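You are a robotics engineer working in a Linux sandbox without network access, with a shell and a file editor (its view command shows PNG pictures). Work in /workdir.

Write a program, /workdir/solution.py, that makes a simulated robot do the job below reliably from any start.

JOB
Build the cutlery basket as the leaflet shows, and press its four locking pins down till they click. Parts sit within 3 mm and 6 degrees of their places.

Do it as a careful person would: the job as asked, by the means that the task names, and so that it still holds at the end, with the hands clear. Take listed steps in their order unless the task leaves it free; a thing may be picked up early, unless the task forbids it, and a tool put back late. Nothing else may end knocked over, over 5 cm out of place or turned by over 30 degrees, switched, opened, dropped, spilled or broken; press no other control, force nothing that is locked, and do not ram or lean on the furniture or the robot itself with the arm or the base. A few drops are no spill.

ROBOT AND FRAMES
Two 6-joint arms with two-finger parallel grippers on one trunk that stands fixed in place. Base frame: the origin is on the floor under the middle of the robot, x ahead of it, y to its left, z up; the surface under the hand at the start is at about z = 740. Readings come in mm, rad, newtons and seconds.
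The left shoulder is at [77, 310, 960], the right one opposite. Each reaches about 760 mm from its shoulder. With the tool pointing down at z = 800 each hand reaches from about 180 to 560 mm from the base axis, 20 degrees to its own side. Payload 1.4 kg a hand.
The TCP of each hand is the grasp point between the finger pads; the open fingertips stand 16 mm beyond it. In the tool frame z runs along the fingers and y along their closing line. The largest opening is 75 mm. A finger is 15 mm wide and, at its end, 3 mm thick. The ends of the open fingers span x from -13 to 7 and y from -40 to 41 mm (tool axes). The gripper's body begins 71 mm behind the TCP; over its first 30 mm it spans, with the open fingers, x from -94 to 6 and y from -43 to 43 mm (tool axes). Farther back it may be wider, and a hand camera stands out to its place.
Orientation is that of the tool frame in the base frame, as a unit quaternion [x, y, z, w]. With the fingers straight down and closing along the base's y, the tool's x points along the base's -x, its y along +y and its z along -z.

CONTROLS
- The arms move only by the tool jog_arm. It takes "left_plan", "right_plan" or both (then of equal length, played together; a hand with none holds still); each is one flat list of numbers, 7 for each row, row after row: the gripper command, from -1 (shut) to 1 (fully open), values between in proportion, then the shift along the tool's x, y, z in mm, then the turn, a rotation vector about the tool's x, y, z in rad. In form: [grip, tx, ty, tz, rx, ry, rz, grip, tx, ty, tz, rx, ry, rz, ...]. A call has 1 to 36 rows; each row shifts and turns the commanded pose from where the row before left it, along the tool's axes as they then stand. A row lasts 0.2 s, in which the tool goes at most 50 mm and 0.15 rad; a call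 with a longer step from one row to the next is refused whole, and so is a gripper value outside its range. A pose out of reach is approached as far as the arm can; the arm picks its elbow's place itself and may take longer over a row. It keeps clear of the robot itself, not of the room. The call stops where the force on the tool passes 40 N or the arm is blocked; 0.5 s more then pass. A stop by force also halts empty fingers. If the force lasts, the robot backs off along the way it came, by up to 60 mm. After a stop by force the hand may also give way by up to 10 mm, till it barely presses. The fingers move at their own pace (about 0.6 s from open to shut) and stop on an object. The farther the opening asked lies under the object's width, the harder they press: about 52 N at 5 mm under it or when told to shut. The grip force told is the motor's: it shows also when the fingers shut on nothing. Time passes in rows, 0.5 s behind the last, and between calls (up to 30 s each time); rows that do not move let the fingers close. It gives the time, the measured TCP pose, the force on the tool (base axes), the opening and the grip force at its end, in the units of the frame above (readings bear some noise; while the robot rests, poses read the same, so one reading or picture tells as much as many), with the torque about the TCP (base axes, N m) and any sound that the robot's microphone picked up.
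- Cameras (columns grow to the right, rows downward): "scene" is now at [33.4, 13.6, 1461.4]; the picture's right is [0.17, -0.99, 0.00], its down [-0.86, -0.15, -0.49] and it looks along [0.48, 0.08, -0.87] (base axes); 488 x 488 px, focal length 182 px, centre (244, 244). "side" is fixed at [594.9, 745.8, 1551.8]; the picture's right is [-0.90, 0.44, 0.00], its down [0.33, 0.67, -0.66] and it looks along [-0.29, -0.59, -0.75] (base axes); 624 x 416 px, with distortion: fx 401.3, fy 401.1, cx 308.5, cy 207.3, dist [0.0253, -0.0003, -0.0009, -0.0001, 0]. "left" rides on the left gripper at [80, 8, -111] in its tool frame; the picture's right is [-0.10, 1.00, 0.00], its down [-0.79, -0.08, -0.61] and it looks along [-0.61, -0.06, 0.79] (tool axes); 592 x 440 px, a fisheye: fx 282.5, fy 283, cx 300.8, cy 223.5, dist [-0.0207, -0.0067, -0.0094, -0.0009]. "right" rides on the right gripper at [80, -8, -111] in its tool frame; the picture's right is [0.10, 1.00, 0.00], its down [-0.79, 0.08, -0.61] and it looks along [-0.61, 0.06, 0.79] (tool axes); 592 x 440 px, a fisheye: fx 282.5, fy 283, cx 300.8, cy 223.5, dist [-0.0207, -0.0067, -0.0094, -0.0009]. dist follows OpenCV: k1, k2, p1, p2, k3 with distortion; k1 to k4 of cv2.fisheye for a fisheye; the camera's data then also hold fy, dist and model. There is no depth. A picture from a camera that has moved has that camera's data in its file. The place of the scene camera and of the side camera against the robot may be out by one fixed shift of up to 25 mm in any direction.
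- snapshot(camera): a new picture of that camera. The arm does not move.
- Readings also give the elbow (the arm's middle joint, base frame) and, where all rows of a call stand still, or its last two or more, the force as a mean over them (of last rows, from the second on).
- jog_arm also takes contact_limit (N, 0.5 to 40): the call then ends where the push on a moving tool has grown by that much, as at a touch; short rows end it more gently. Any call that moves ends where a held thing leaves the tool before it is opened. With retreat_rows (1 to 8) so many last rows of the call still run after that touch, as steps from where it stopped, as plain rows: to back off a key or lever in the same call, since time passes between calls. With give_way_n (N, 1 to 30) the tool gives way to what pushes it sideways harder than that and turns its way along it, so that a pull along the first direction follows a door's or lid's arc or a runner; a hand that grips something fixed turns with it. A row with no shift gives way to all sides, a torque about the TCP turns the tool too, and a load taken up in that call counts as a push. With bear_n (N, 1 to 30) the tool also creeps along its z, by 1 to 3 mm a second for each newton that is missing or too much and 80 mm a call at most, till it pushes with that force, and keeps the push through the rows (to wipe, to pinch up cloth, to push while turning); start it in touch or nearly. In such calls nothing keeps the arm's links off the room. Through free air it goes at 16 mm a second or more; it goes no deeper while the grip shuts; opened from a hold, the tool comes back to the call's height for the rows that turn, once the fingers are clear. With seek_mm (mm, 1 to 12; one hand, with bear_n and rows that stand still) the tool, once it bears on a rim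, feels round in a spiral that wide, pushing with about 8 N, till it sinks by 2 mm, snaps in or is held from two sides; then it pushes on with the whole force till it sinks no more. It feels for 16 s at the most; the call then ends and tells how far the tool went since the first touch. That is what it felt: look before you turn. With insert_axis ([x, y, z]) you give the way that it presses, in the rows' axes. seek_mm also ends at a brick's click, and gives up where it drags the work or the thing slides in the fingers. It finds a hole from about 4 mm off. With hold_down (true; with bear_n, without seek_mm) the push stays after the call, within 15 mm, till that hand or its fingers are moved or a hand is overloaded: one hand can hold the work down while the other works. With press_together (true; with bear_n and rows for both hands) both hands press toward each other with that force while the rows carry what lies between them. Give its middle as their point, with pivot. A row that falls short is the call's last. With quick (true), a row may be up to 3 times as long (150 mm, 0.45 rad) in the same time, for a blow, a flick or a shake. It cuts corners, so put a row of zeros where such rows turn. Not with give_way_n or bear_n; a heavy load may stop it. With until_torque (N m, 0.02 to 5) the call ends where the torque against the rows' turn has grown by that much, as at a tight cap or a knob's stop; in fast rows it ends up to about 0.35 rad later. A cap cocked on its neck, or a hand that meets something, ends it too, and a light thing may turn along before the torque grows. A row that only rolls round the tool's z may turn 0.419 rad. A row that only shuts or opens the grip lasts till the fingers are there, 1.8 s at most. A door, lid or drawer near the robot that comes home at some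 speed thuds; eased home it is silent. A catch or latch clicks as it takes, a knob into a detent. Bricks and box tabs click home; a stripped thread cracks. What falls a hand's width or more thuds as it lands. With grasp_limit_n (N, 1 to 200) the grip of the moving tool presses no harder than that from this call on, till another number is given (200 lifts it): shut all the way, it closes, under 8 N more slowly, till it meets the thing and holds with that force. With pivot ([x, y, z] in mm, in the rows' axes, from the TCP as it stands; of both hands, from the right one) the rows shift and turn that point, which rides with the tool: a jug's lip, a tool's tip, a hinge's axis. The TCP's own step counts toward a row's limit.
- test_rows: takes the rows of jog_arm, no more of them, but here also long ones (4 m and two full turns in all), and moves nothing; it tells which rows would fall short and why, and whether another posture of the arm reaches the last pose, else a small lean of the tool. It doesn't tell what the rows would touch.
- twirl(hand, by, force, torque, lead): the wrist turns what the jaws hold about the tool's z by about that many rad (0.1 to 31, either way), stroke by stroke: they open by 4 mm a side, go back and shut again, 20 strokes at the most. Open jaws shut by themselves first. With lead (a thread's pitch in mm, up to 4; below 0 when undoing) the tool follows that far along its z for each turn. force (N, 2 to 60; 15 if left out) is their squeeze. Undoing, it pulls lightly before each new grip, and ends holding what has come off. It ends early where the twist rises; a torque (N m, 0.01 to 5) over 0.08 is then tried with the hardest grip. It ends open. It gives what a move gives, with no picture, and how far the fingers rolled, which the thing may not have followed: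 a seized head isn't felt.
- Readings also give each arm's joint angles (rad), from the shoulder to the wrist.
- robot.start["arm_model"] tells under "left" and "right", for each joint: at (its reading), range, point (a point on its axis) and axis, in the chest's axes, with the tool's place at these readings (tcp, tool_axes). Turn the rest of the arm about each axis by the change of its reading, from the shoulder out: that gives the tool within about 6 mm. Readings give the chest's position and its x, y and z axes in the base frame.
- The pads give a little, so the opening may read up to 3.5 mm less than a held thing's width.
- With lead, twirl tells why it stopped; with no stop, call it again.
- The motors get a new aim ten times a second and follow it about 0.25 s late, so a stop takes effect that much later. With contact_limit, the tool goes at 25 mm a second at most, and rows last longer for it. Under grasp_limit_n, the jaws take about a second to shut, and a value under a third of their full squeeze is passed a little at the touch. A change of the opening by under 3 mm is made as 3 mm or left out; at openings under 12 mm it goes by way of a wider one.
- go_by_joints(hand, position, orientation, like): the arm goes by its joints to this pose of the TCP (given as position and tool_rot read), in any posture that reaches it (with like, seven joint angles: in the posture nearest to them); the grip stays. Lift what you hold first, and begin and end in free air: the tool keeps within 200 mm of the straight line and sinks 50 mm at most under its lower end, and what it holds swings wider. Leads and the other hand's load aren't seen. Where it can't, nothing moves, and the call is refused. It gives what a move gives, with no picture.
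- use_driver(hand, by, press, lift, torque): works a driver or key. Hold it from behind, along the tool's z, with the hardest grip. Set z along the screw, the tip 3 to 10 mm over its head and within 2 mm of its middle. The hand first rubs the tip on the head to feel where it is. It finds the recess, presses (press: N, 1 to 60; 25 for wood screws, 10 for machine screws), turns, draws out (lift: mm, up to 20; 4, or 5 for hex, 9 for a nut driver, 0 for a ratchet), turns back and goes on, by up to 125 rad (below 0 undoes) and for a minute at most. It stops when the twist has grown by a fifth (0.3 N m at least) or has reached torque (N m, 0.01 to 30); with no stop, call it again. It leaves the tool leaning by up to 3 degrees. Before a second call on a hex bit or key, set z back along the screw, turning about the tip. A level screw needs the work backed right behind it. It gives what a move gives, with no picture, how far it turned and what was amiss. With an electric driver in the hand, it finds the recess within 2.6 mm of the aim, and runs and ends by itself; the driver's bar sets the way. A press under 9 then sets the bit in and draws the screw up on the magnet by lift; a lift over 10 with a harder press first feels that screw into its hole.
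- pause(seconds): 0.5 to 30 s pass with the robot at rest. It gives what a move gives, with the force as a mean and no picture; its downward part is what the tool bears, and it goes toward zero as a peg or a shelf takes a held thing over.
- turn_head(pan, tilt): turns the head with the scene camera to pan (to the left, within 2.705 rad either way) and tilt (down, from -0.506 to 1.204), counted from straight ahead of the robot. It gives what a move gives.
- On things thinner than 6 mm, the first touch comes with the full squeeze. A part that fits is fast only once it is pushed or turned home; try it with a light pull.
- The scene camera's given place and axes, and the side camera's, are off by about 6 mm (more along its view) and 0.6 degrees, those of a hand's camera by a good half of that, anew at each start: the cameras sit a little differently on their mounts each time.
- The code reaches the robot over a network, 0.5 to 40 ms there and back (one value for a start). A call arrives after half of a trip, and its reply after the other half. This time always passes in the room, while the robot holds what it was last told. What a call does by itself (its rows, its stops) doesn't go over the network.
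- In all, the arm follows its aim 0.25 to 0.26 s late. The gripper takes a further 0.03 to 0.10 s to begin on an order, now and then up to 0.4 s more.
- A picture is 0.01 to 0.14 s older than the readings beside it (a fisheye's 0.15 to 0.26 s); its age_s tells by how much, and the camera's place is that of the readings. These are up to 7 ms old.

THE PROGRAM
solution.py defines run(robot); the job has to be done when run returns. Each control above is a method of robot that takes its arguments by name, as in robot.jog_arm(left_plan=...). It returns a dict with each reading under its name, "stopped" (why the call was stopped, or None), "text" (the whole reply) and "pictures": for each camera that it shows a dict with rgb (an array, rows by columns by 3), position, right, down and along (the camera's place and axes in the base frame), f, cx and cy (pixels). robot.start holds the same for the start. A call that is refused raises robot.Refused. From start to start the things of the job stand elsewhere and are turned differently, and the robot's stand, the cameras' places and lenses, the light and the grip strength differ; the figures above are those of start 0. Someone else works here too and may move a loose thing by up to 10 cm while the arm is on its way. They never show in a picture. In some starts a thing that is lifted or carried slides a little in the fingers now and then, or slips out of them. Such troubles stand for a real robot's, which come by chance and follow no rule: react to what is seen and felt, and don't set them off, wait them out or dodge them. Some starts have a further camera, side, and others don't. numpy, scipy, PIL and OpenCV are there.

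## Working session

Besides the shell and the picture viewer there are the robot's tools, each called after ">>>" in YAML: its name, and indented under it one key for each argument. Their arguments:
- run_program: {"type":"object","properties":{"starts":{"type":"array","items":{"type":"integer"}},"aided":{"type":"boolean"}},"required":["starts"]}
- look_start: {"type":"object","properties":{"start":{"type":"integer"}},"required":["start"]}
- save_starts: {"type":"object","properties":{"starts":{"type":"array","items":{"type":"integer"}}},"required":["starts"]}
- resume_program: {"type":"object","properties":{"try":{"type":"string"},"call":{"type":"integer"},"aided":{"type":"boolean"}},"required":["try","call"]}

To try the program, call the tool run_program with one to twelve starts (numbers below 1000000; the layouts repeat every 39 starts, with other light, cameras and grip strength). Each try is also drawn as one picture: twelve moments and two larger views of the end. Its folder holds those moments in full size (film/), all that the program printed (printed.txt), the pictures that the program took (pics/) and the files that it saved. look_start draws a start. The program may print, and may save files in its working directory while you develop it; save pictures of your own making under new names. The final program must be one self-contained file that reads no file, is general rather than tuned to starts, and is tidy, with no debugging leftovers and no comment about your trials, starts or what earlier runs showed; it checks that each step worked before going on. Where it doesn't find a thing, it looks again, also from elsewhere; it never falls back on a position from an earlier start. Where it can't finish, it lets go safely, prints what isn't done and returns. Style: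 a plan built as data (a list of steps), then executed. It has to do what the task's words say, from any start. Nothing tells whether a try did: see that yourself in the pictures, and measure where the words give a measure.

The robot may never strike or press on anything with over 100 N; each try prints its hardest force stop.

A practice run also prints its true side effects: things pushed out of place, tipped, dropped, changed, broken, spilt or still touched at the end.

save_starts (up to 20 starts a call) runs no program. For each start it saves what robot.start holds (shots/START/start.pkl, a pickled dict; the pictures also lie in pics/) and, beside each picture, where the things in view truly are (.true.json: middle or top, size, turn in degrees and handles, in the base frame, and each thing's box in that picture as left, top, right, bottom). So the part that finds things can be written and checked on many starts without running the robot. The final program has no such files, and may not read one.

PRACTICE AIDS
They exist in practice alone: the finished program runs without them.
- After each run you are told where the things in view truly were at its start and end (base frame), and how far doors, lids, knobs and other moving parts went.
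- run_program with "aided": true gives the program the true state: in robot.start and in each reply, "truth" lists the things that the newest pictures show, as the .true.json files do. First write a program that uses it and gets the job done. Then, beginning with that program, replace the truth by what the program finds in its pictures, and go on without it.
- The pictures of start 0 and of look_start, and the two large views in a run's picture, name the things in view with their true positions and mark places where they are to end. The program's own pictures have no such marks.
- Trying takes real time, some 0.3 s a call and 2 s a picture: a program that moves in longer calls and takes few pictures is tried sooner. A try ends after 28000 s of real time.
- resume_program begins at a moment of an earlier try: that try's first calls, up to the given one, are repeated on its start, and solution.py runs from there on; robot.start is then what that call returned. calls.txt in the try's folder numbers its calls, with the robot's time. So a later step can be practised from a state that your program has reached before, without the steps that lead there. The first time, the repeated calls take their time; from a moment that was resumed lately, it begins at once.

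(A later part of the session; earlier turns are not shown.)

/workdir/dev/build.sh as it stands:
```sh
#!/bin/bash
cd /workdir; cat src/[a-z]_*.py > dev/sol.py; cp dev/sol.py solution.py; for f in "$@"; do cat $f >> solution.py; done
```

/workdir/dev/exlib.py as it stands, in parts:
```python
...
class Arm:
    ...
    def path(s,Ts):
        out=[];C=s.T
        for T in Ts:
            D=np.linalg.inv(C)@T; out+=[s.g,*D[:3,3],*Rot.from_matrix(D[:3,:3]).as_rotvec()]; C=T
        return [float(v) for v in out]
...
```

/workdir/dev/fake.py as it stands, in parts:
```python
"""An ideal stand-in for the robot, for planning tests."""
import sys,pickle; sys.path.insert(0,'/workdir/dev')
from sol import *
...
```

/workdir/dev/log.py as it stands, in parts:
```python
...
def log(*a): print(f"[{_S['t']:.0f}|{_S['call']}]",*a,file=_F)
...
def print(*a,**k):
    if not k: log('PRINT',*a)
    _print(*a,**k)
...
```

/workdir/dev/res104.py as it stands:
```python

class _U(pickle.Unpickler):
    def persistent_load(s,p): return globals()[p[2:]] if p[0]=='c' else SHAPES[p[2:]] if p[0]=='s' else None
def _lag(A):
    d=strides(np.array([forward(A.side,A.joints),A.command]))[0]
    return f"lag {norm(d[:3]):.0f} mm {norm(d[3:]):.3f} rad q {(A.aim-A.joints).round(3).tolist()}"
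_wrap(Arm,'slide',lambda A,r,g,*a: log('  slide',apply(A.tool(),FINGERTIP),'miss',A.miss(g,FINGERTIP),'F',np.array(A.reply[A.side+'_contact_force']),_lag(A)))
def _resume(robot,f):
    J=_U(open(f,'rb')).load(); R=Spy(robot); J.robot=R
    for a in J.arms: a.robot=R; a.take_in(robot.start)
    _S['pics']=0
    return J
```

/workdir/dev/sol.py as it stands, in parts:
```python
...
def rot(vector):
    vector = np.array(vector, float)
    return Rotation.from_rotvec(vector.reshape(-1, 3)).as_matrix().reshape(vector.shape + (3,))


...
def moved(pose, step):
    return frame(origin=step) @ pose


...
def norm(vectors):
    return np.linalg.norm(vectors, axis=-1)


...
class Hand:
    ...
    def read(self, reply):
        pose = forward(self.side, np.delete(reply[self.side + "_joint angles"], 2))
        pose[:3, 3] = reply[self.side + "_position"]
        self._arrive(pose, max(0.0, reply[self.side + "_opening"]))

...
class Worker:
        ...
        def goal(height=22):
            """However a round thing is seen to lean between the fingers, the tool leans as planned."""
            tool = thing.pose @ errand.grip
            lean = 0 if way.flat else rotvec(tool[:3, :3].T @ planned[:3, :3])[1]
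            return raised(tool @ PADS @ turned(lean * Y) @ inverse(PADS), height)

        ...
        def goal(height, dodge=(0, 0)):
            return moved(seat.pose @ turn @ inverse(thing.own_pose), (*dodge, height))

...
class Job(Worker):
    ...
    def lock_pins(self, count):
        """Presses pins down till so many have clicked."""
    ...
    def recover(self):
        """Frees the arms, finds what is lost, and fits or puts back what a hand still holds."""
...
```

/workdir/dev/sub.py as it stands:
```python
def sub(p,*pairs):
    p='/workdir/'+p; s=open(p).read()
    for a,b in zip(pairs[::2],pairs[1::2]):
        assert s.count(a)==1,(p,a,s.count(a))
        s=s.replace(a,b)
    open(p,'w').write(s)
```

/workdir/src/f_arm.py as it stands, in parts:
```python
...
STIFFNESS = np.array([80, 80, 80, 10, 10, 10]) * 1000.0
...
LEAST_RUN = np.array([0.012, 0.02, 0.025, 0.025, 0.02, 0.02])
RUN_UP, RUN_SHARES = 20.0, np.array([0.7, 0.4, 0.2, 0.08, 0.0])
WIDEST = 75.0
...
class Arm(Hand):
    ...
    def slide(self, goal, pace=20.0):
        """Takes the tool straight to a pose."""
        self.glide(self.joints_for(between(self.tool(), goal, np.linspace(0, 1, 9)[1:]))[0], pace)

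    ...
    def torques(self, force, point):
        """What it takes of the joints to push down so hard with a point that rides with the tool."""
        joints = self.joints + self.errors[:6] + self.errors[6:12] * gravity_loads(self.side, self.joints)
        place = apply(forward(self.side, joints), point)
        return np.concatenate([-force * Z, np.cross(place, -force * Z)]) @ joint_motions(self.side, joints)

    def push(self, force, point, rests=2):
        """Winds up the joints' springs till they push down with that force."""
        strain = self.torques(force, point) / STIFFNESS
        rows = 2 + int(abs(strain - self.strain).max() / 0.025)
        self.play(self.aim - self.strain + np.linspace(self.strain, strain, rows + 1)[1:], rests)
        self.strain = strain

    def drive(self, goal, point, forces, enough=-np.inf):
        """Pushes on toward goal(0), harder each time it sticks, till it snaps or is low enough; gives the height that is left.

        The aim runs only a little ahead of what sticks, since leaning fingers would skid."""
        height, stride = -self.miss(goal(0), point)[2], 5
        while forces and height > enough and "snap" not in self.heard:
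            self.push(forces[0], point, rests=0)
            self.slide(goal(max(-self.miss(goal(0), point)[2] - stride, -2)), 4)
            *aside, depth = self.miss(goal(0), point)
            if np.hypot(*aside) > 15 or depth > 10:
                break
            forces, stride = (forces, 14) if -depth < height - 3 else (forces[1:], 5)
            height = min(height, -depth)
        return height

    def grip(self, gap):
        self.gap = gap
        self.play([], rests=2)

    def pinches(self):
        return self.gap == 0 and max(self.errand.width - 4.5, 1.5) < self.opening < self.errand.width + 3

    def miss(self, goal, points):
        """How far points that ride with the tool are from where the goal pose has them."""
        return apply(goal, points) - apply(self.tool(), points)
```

>>> resume_program:
  try: "027_start104"
  call: 637
  aided: true

```text
start 104: the program ran to its end; ended at 1176 s after 51 calls; force stops 0; side effects: none; picture: runs/029_start104/film.png
truly, at the start (base frame, mm): cutlery basket middle [536.0, 44.0, 775.0], turned -89.0 degrees; long divider middle [542.0, 314.0, 782.0], turned -7.0 degrees; long divider middle [537.0, 270.0, 782.0], turned -7.0 degrees; short divider middle [557.0, 449.0, 782.0], turned -7.0 degrees; short divider middle [552.0, 404.0, 782.0], turned -7.0 degrees; short divider middle [547.0, 359.0, 782.0], turned -7.0 degrees; top rail middle [535.0, -290.0, 751.0], turned 0.0 degrees; corner post middle [460.0, -263.0, 784.0], turned -90.0 degrees; corner post middle [510.0, -263.0, 784.0], turned -90.0 degrees; corner post middle [575.0, -125.0, 768.0], turned -120.0 degrees; corner post middle [525.0, -146.0, 775.0], turned 166.0 degrees; locking pin middle [461.0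, -319.0, 797.0], turned -90.0 degrees; locking pin middle [510.0, -319.0, 797.0], turned -90.0 degrees; locking pin middle [560.0, -319.0, 797.0], turned -90.0 degrees; locking pin middle [611.0, -317.0, 797.0], turned -90.0 degrees; divider tray middle [547.0, 359.0, 752.0], turned -97.0 degrees
truly, at the end (base frame, mm): cutlery basket middle [464.0, 0.0, 775.0], turned -91.0 degrees; long divider middle [431.0, 1.0, 783.0], turned -91.0 degrees; long divider middle [497.0, 0.0, 783.0], turned -91.0 degrees; short divider middle [465.0, 67.0, 783.0], turned -1.0 degrees; short divider middle [464.0, 0.0, 783.0], turned -1.0 degrees; short divider middle [463.0, -67.0, 783.0], turned -1.0 degrees; top rail middle [464.0, -1.0, 862.0], turned 89.0 degrees; corner post middle [376.0, 127.0, 832.0], turned -24.0 degrees; corner post middle [553.0, -128.0, 832.0], turned -69.0 degrees; corner post middle [371.0, -125.0, 832.0], turned 171.0 degrees; corner post middle [557.0, 125.0, 832.0], turned -114.0 degrees; locking pin middle [371.0, -125.0, 847.0], turned -46.0 degrees; locking pin middle [557.0, 125.0, 875.0], turned -46.0 degrees; locking pin middle [553.0, -127.0, 842.0], turned -75.0 degrees; locking pin middle [375.0, 127.0, 844.0], turned -16.0 degrees; divider tray middle [547.0, 359.0, 752.0], turned -97.0 degrees
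```

```bash
cd /workdir/runs/029*; cut -c1-200 log.txt | tail -70
```

```text
[1120|10]   push 9 [577.8 331.4 747.7] F [-2.1  0.5 14. ]
[1120|10]     lag 79 mm 0.204 rad q [0.007, 0.085, 0.044, 0.074, 0.01, 0.011]
[1121|11]   push 10 [577.7 331.4 747.3] F [-2.6  0.6 17.5]
[1121|11]     lag 85 mm 0.224 rad q [0.007, 0.091, 0.046, 0.087, 0.009, 0.011]
[1122|12]   push 11 [577.3 331.5 747.3] F [-3.8  0.6 18.4]
[1122|12]     lag 92 mm 0.246 rad q [0.006, 0.098, 0.047, 0.1, 0.007, 0.011]
[1123|13]   push 12 [577.  331.4 746.9] F [-3.   0.9 18. ]
[1123|13]     lag 99 mm 0.264 rad q [0.006, 0.103, 0.052, 0.109, 0.007, 0.011]
[1124|14]   push 13 [577.  331.5 746.3] F [-3.3  1.4 20.2]
[1124|14]     lag 105 mm 0.285 rad q [0.006, 0.107, 0.056, 0.121, 0.007, 0.011]
[1124|15]   push 14 [576.3 331.4 745.8] F [-4.   0.  20.9]
[1124|15]     lag 111 mm 0.303 rad q [0.006, 0.114, 0.058, 0.132, 0.007, 0.009]
[1126|16]   push 15 [575.8 331.4 745.4] F [-4.   0.6 21.4]
[1126|16]     lag 117 mm 0.320 rad q [0.006, 0.119, 0.062, 0.139, 0.007, 0.009]
[1126|17]   push 16 [575.2 331.5 744.8] F [-2.5  0.2 21.5]
[1126|17]     lag 123 mm 0.338 rad q [0.006, 0.124, 0.065, 0.148, 0.007, 0.009]
[1127|18]   push 17 [575.  331.6 744.5] F [-3.   1.5 20.7]
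[1127|18]     lag 129 mm 0.358 rad q [0.007, 0.13, 0.067, 0.16, 0.008, 0.009]
[1128|19]   push 18 [573.8 331.4 743.7] F [-3.3 -0.1 22. ]
[1128|19]     lag 134 mm 0.374 rad q [0.005, 0.136, 0.069, 0.169, 0.005, 0.008]
[1129|20]   push 19 [573.8 331.5 743.6] F [-3.6  0.9 22.5]
[1129|20]     lag 140 mm 0.391 rad q [0.006, 0.14, 0.075, 0.174, 0.005, 0.009]
[1130|21]   push 20 [572.6 331.7 742.4] F [-3.7  1.2 23.8]
[1130|21]     lag 145 mm 0.409 rad q [0.006, 0.146, 0.073, 0.189, 0.006, 0.009]
[1131|22]   push 21 [571.8 331.5 741.1] F [-4.2 -0.4 24.9]
[1131|22]     lag 149 mm 0.425 rad q [0.006, 0.15, 0.077, 0.197, 0.006, 0.009]
[1132|23]   TEXT stops so far: 3
[1132|23]   TEXT stopped in row 2 (left hand): the arm was blocked (hand on something outside); the commanded pose is now the measured one
[1132|23] T the left arm was stopped in row 2 (left hand): the arm was blocked (hand on something outside); the commanded pose is now the measured one
[1134|24]   slide [571. 331. 785.] miss [ 7.8  0.6 15.2] F [-1.1 -0.8 -2. ] lag 32 mm 0.062 rad q [-0.0, -0.048, -0.019, 0.005, -0.0, -0.002]
[1135|25] AT (480, 330, 745) 12 [ 0.2  0.  -1. ]
[1140|27]   run 0 [1.4 0.8 0.2] 
[1143|28]   run 4 [ 0.2  0.5 -4.1] 
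[1144|29]   push 9 [479.3 329.6 746.7] F [ 0.4  0.1 11.8]
[1144|29]     lag 44 mm 0.094 rad q [0.005, 0.073, 0.035, -0.015, 0.006, -0.01]
[1145|30]   push 11 [479.2 329.7 746.3] F [ 0.1 -1.4 16.8]
[1145|30]     lag 50 mm 0.109 rad q [0.006, 0.082, 0.039, -0.013, 0.005, -0.01]
[1146|31]   push 13 [479.1 329.4 745.9] F [-0.1 -0.2 18.3]
[1146|31]     lag 56 mm 0.124 rad q [0.005, 0.09, 0.046, -0.013, 0.005, -0.01]
[1147|32]   push 15 [478.8 329.5 745.5] F [-0.5  0.1 20.2]
[1147|32]     lag 62 mm 0.137 rad q [0.005, 0.098, 0.053, -0.014, 0.004, -0.01]
[1148|33]   push 17 [478.6 329.5 745.1] F [ 0.8  0.8 22.8]
[1148|33]     lag 67 mm 0.154 rad q [0.005, 0.109, 0.053, -0.008, 0.004, -0.008]
[1149|34]   push 19 [477.1 329.6 744.1] F [ 0.6  1.  24.7]
[1149|34]     lag 72 mm 0.167 rad q [0.006, 0.117, 0.055, -0.006, 0.004, -0.009]
[1150|35]   push 21 [476.6 329.5 743.6] F [-0.3  0.2 24.7]
[1150|35]     lag 77 mm 0.180 rad q [0.005, 0.127, 0.057, -0.004, 0.003, -0.008]
[1151|36]   push 23 [476.  329.8 742.8] F [ 0.1 -0.2 26.3]
[1151|36]     lag 82 mm 0.194 rad q [0.005, 0.135, 0.061, -0.002, 0.001, -0.01]
[1152|37]   push 25 [475.8 329.7 742.3] F [-0.5  0.6 27.5]
[1152|37]     lag 88 mm 0.206 rad q [0.006, 0.143, 0.067, -0.004, 0.002, -0.007]
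[1152|38]   push 27 [473.7 329.7 739. ] F [-0.6 -0.5 28. ]
[1152|38]     lag 90 mm 0.211 rad q [0.006, 0.144, 0.071, -0.004, 0.002, -0.007]
[1154|39]   push 29 [473.6 329.5 738.5] F [ 0.3  0.3 30.2]
[1154|39]     lag 94 mm 0.216 rad q [0.005, 0.151, 0.077, -0.012, -0.0, -0.008]
[1156|40]   push 0 [480.  329.5 748.1] F [-0.5 -0.1  8.7]
[1158|41]   slide [477.3 328.5 794.3] miss [2.7 0.5 3.8] F [ 0.  -0.3 -1.5] lag 17 mm 0.035 rad q [0.003, -0.026, -0.023, 0.017, 0.005, -0.01]
[1159|42] AT (580, 330, 745) 36 [ 0.6  0.  -0.8]
[1164|44]   run 0 [2.1 1.5 0.7] 
[1167|45]   run 4 [-0.5  0.9 -3.8] 
[1168|46]   push 9 [578.8 329.4 747.9] F [-1.5  0.1 13. ]
[1168|46]     lag 79 mm 0.204 rad q [0.006, 0.082, 0.047, 0.075, 0.013, -0.007]
[1170|47]   push 14 [577.5 329.5 745.8] F [-1.7 -0.1 19.3]
[1170|47]     lag 111 mm 0.304 rad q [0.006, 0.11, 0.06, 0.135, 0.014, -0.006]
[1171|48]   push 19 [574.2 329.6 742.9] F [-1.8  0.5 22.6]
[1171|48]     lag 140 mm 0.394 rad q [0.006, 0.137, 0.078, 0.179, 0.014, -0.006]
[1173|49]   TEXT stops so far: 4
[1173|49]   TEXT stopped in row 3 (left hand): the arm was blocked (hand on something outside); the commanded pose is now the measured one
[1173|49] T the left arm was stopped in row 3 (left hand): the arm was blocked (hand on something outside); the commanded pose is now the measured one
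[1175|50]   slide [571.3 329.6 782.6] miss [ 8.4 -0.1 17.4] F [ 0.3 -0.1 -1.7] lag 34 mm 0.066 rad q [0.002, -0.053, -0.019, 0.006, 0.002, -0.0]
```

```bash
cd /workdir; cat > /tmp/e2.py <<'E'
import sys; sys.path.insert(0,'/workdir/dev')
from sub import sub
s=open('src/f_arm.py').read()
a=s.index('    def drive('); b=s.index('    def grip(')
s=s[:a]+'''    def drive(self, goal, point, forces, enough=-np.inf):
        """Pushes on toward goal(0) till it snaps or is low enough; gives the height that is left.

        Where it sticks, the push grows and rocks a little, and the aim stays close, since leaning fingers would skid."""
        def height():
            return -self.miss(goal(0), point)[2]

        stride, rock = 5, 0 * X
        while forces and height() > enough and "snap" not in self.heard:
            self.push(forces[0], point, rests=0)
            before = height()
            self.slide(moved(goal(max(before - stride, -2)), rock), 4)
            if norm(self.miss(goal(0), point)[:2]) > 15 or height() < -10:
                break
            if height() < before - 3:
                stride, rock = 14, 0 * X
            else:
                forces, stride, rock = forces[1:], 5, 2.5 * rot(2.4 * len(forces) * Z) @ X
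        return height()

'''+s[b:]
open('src/f_arm.py','w').write(s)
sub('src/f_arm.py','''        """Winds up the joints' springs till they push down with that force."""
        strain = self.torques(force, point) / STIFFNESS
''','''        """Winds up the joints' springs till they push down with that force, or as hard as they can."""
        strain = self.torques(force, point) / STIFFNESS
        strain *= MOST_STRAIN / max(MOST_STRAIN, *abs(strain))
''','''RUN_UP, RUN_SHARES =''','''MOST_STRAIN = 0.17
RUN_UP, RUN_SHARES =''')
E
python3 /tmp/e2.py; cat > dev/x1.py <<'E'
def run(robot):
    try:
        J=_resume(robot,'/workdir/runs/027_start104/job637.pkl')
        J.setbacks=1; J.recover()
        J.lock_pins(2)
    except Exception as e:
        log(traceback.format_exc()); print(repr(e))
E
dev/build.sh dev/log.py dev/res104.py dev/x1.py
```

```text
(no output)
```

>>> resume_program:
  try: "027_start104"
  call: 637
  aided: true

```text
start 104: the program ran to its end; ended at 1154 s after 35 calls; force stops 0; side effects: none; picture: runs/030_start104/film.png
truly, at the start (base frame, mm): cutlery basket middle [536.0, 44.0, 775.0], turned -89.0 degrees; long divider middle [542.0, 314.0, 782.0], turned -7.0 degrees; long divider middle [537.0, 270.0, 782.0], turned -7.0 degrees; short divider middle [557.0, 449.0, 782.0], turned -7.0 degrees; short divider middle [552.0, 404.0, 782.0], turned -7.0 degrees; short divider middle [547.0, 359.0, 782.0], turned -7.0 degrees; top rail middle [535.0, -290.0, 751.0], turned 0.0 degrees; corner post middle [460.0, -263.0, 784.0], turned -90.0 degrees; corner post middle [510.0, -263.0, 784.0], turned -90.0 degrees; corner post middle [575.0, -125.0, 768.0], turned -120.0 degrees; corner post middle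 [525.0, -146.0, 775.0], turned 166.0 degrees; locking pin middle [461.0, -319.0, 797.0], turned -90.0 degrees; locking pin middle [510.0, -319.0, 797.0], turned -90.0 degrees; locking pin middle [560.0, -319.0, 797.0], turned -90.0 degrees; locking pin middle [611.0, -317.0, 797.0], turned -90.0 degrees; divider tray middle [547.0, 359.0, 752.0], turned -97.0 degrees
truly, at the end (base frame, mm): cutlery basket middle [464.0, 0.0, 775.0], turned -91.0 degrees; long divider middle [431.0, 1.0, 783.0], turned -91.0 degrees; long divider middle [497.0, 0.0, 783.0], turned -91.0 degrees; short divider middle [465.0, 67.0, 783.0], turned -1.0 degrees; short divider middle [464.0, 0.0, 783.0], turned -1.0 degrees; short divider middle [463.0, -67.0, 783.0], turned -1.0 degrees; top rail middle [465.0, -1.0, 862.0], turned 89.0 degrees; corner post middle [375.0, 127.0, 832.0], turned -23.0 degrees; corner post middle [554.0, -127.0, 832.0], turned -68.0 degrees; corner post middle [371.0, -125.0, 832.0], turned 171.0 degrees; corner post middle [557.0, 124.0, 832.0], turned -114.0 degrees; locking pin middle [371.0, -125.0, 847.0], turned -46.0 degrees; locking pin middle [557.0, 125.0, 835.0], turned -46.0 degrees; locking pin middle [554.0, -127.0, 835.0], turned -74.0 degrees; locking pin middle [375.0, 127.0, 844.0], turned -16.0 degrees; rail tray middle [535.0, -290.0, 762.0], turned -90.0 degrees
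```

```bash
cd /workdir/runs/030*; cut -c1-200 log.txt | tail -50
```

```text
[1099|1]   TEXT stops so far: 2
[1099|1]   grip 40 39.6
[1101|3]   grip 32 32.0
[1103|4]   slide [575.6 119.3 963.4] miss [ 1.8 -1.7  6. ] F [-0.2  0.4 -0.9] lag 21 mm 0.039 rad q [0.0, -0.027, -0.022, 0.009, 0.0, 0.0]
[1103|5] PRESS pin [559.2 125.7 826. ] 37.3
[1103|5]   stance left [0.51, -0.29, -0.81]
[1105|7]   v1 l ba:154/0.73(1.3) pi:60/0.75 rel [ 0.1  0.9 37.2] sd [0.4 0.4 0.5]  t-e [-1.3  1.5  0.7] tilt 0
[1107|8]   grip 0 0.0
[1109|9]   run 0 [ 1.6  0.4 -0.4] 
[1112|10]   run 5 [-3.8  2.7 -6.1] 
[1114|11]   push 9 [564.8 121.  927.6] F [ 0.1 -0.5 11.4]
[1115|12]   slide [565.2 123.2 926.9] miss [-4.1  0.3 -4.3] F [ 0.9 -0.1 12.6] lag 88 mm 0.275 rad q [-0.005, 0.083, 0.06, 0.134, 0.004, -0.009]
[1116|13]   push 14 [564.2 122.7 924. ] F [-0.3 -0.2 18. ]
[1118|14]   slide [566.6 118.5 924.3] miss [-3.4  3.6 -5.3] F [ 0.9  0.  15. ] lag 109 mm 0.348 rad q [0.007, 0.103, 0.075, 0.167, 0.039, 0.009]
[1118|15]   push 19 [566.5 118.5 924. ] F [-0.7  0.  15.7]
[1120|16]   slide [549.5 127.6 911.9] miss [ 9.1 -4.5  7.1] F [-0.7  0.2 13.1] lag 86 mm 0.275 rad q [0.006, 0.081, 0.064, 0.13, 0.024, -0.008]
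[1121|17]   push 19 [549.9 127.6 909.3] F [-0.3  0.4 13.1]
[1123|18]   TEXT heard: snap
[1123|18]   slide [557.1 127.  884.6] miss [ 4.  -3.5 10.7] F [-0.8 -0.4 15.8] lag 110 mm 0.338 rad q [-0.004, 0.113, 0.072, 0.154, 0.005, -0.007]
[1125|19]   push 0 [560.9 125.7 890.6] F [-1.3  0.   5.8]
[1127|20]   slide [559.9 125.9 919.4] miss [ 1.1 -0.1  6.1] F [ 0.3 -0.2 -1. ] lag 21 mm 0.035 rad q [-0.003, -0.029, -0.023, 0.019, -0.008, -0.006]
[1128|21]   grip 40 40.0
[1128|22]   v2 l ba:166/0.73(1.3) pi:25/0.88 le:96/0.87(1.5) rel [ 0.1  0.8 -2.2] sd [0.5 0.5 0.5]  t-e [-0.6  0.6  0.1] tilt 0
[1128|22] PRESS pin [ 554.9 -127.1  794.4] 6.7
[1128|22]   stance right [0.35, 0.2, -0.91]
[1138|25]   v3 r ba:188/0.68(2.5) pi:40/0.94 rel [0.4 0.1 5.6] sd [0.4 0.4 0.6]  t-e [-0.6  0.4  0.3] tilt 0
[1140|26]   grip 0 0.0
[1142|27]   run 0 [ 2.  -0.9  2.5] 
[1144|28]   run 0 [-0.6 -1.5 -0.4] 
[1147|29]   run 5 [ 3.2  0.2 -6.1] 
[1148|30]   push 9 [ 549.  -127.6  892.1] F [0.9 0.3 8.5]
[1150|31]   TEXT heard: snap
[1150|31]   slide [ 551.7 -128.9  887.3] miss [ 3.6  2.7 -0.2] F [-4.3 -1.3 10.6] lag 49 mm 0.119 rad q [-0.007, 0.075, 0.031, 0.013, -0.008, -0.008]
[1151|32]   push 0 [ 553.1 -128.3  889.1] F [-4.8 -1.4  1.9]
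[1153|33]   slide [ 551.7 -129.   922.4] miss [1.4 0.6 0.8] F [-2.2 -1.2 -1.4] lag 6 mm 0.020 rad q [-0.005, 0.034, -0.041, 0.027, -0.01, -0.004]
[1154|34]   grip 40 40.0
[1154|35]   v4 r ba:200/0.66(1.6) pi:40/0.91(2.5) rel [ 0.5  0.1 -2.8] sd [0.5 0.5 0.7]  t-e [-0.1  0.1  1.7] tilt 0
```

```bash
cd /workdir; dev/build.sh dev/log.py; sed -n '/def drive/,/def grip/p' src/f_arm.py
```

```text
    def drive(self, goal, point, forces, enough=-np.inf):
        """Pushes on toward goal(0) till it snaps or is low enough; gives the height that is left.

        Where it sticks, the push grows and rocks a little, and the aim stays close, since leaning fingers would skid."""
        def height():
            return -self.miss(goal(0), point)[2]

        stride, rock = 5, 0 * X
        while forces and height() > enough and "snap" not in self.heard:
            self.push(forces[0], point, rests=0)
            before = height()
            self.slide(moved(goal(max(before - stride, -2)), rock), 4)
            if norm(self.miss(goal(0), point)[:2]) > 15 or height() < -10:
                break
            if height() < before - 3:
                stride, rock = 14, 0 * X
            else:
                forces, stride, rock = forces[1:], 5, 2.5 * rot(2.4 * len(forces) * Z) @ X
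        return height()

    def grip(self, gap):
```

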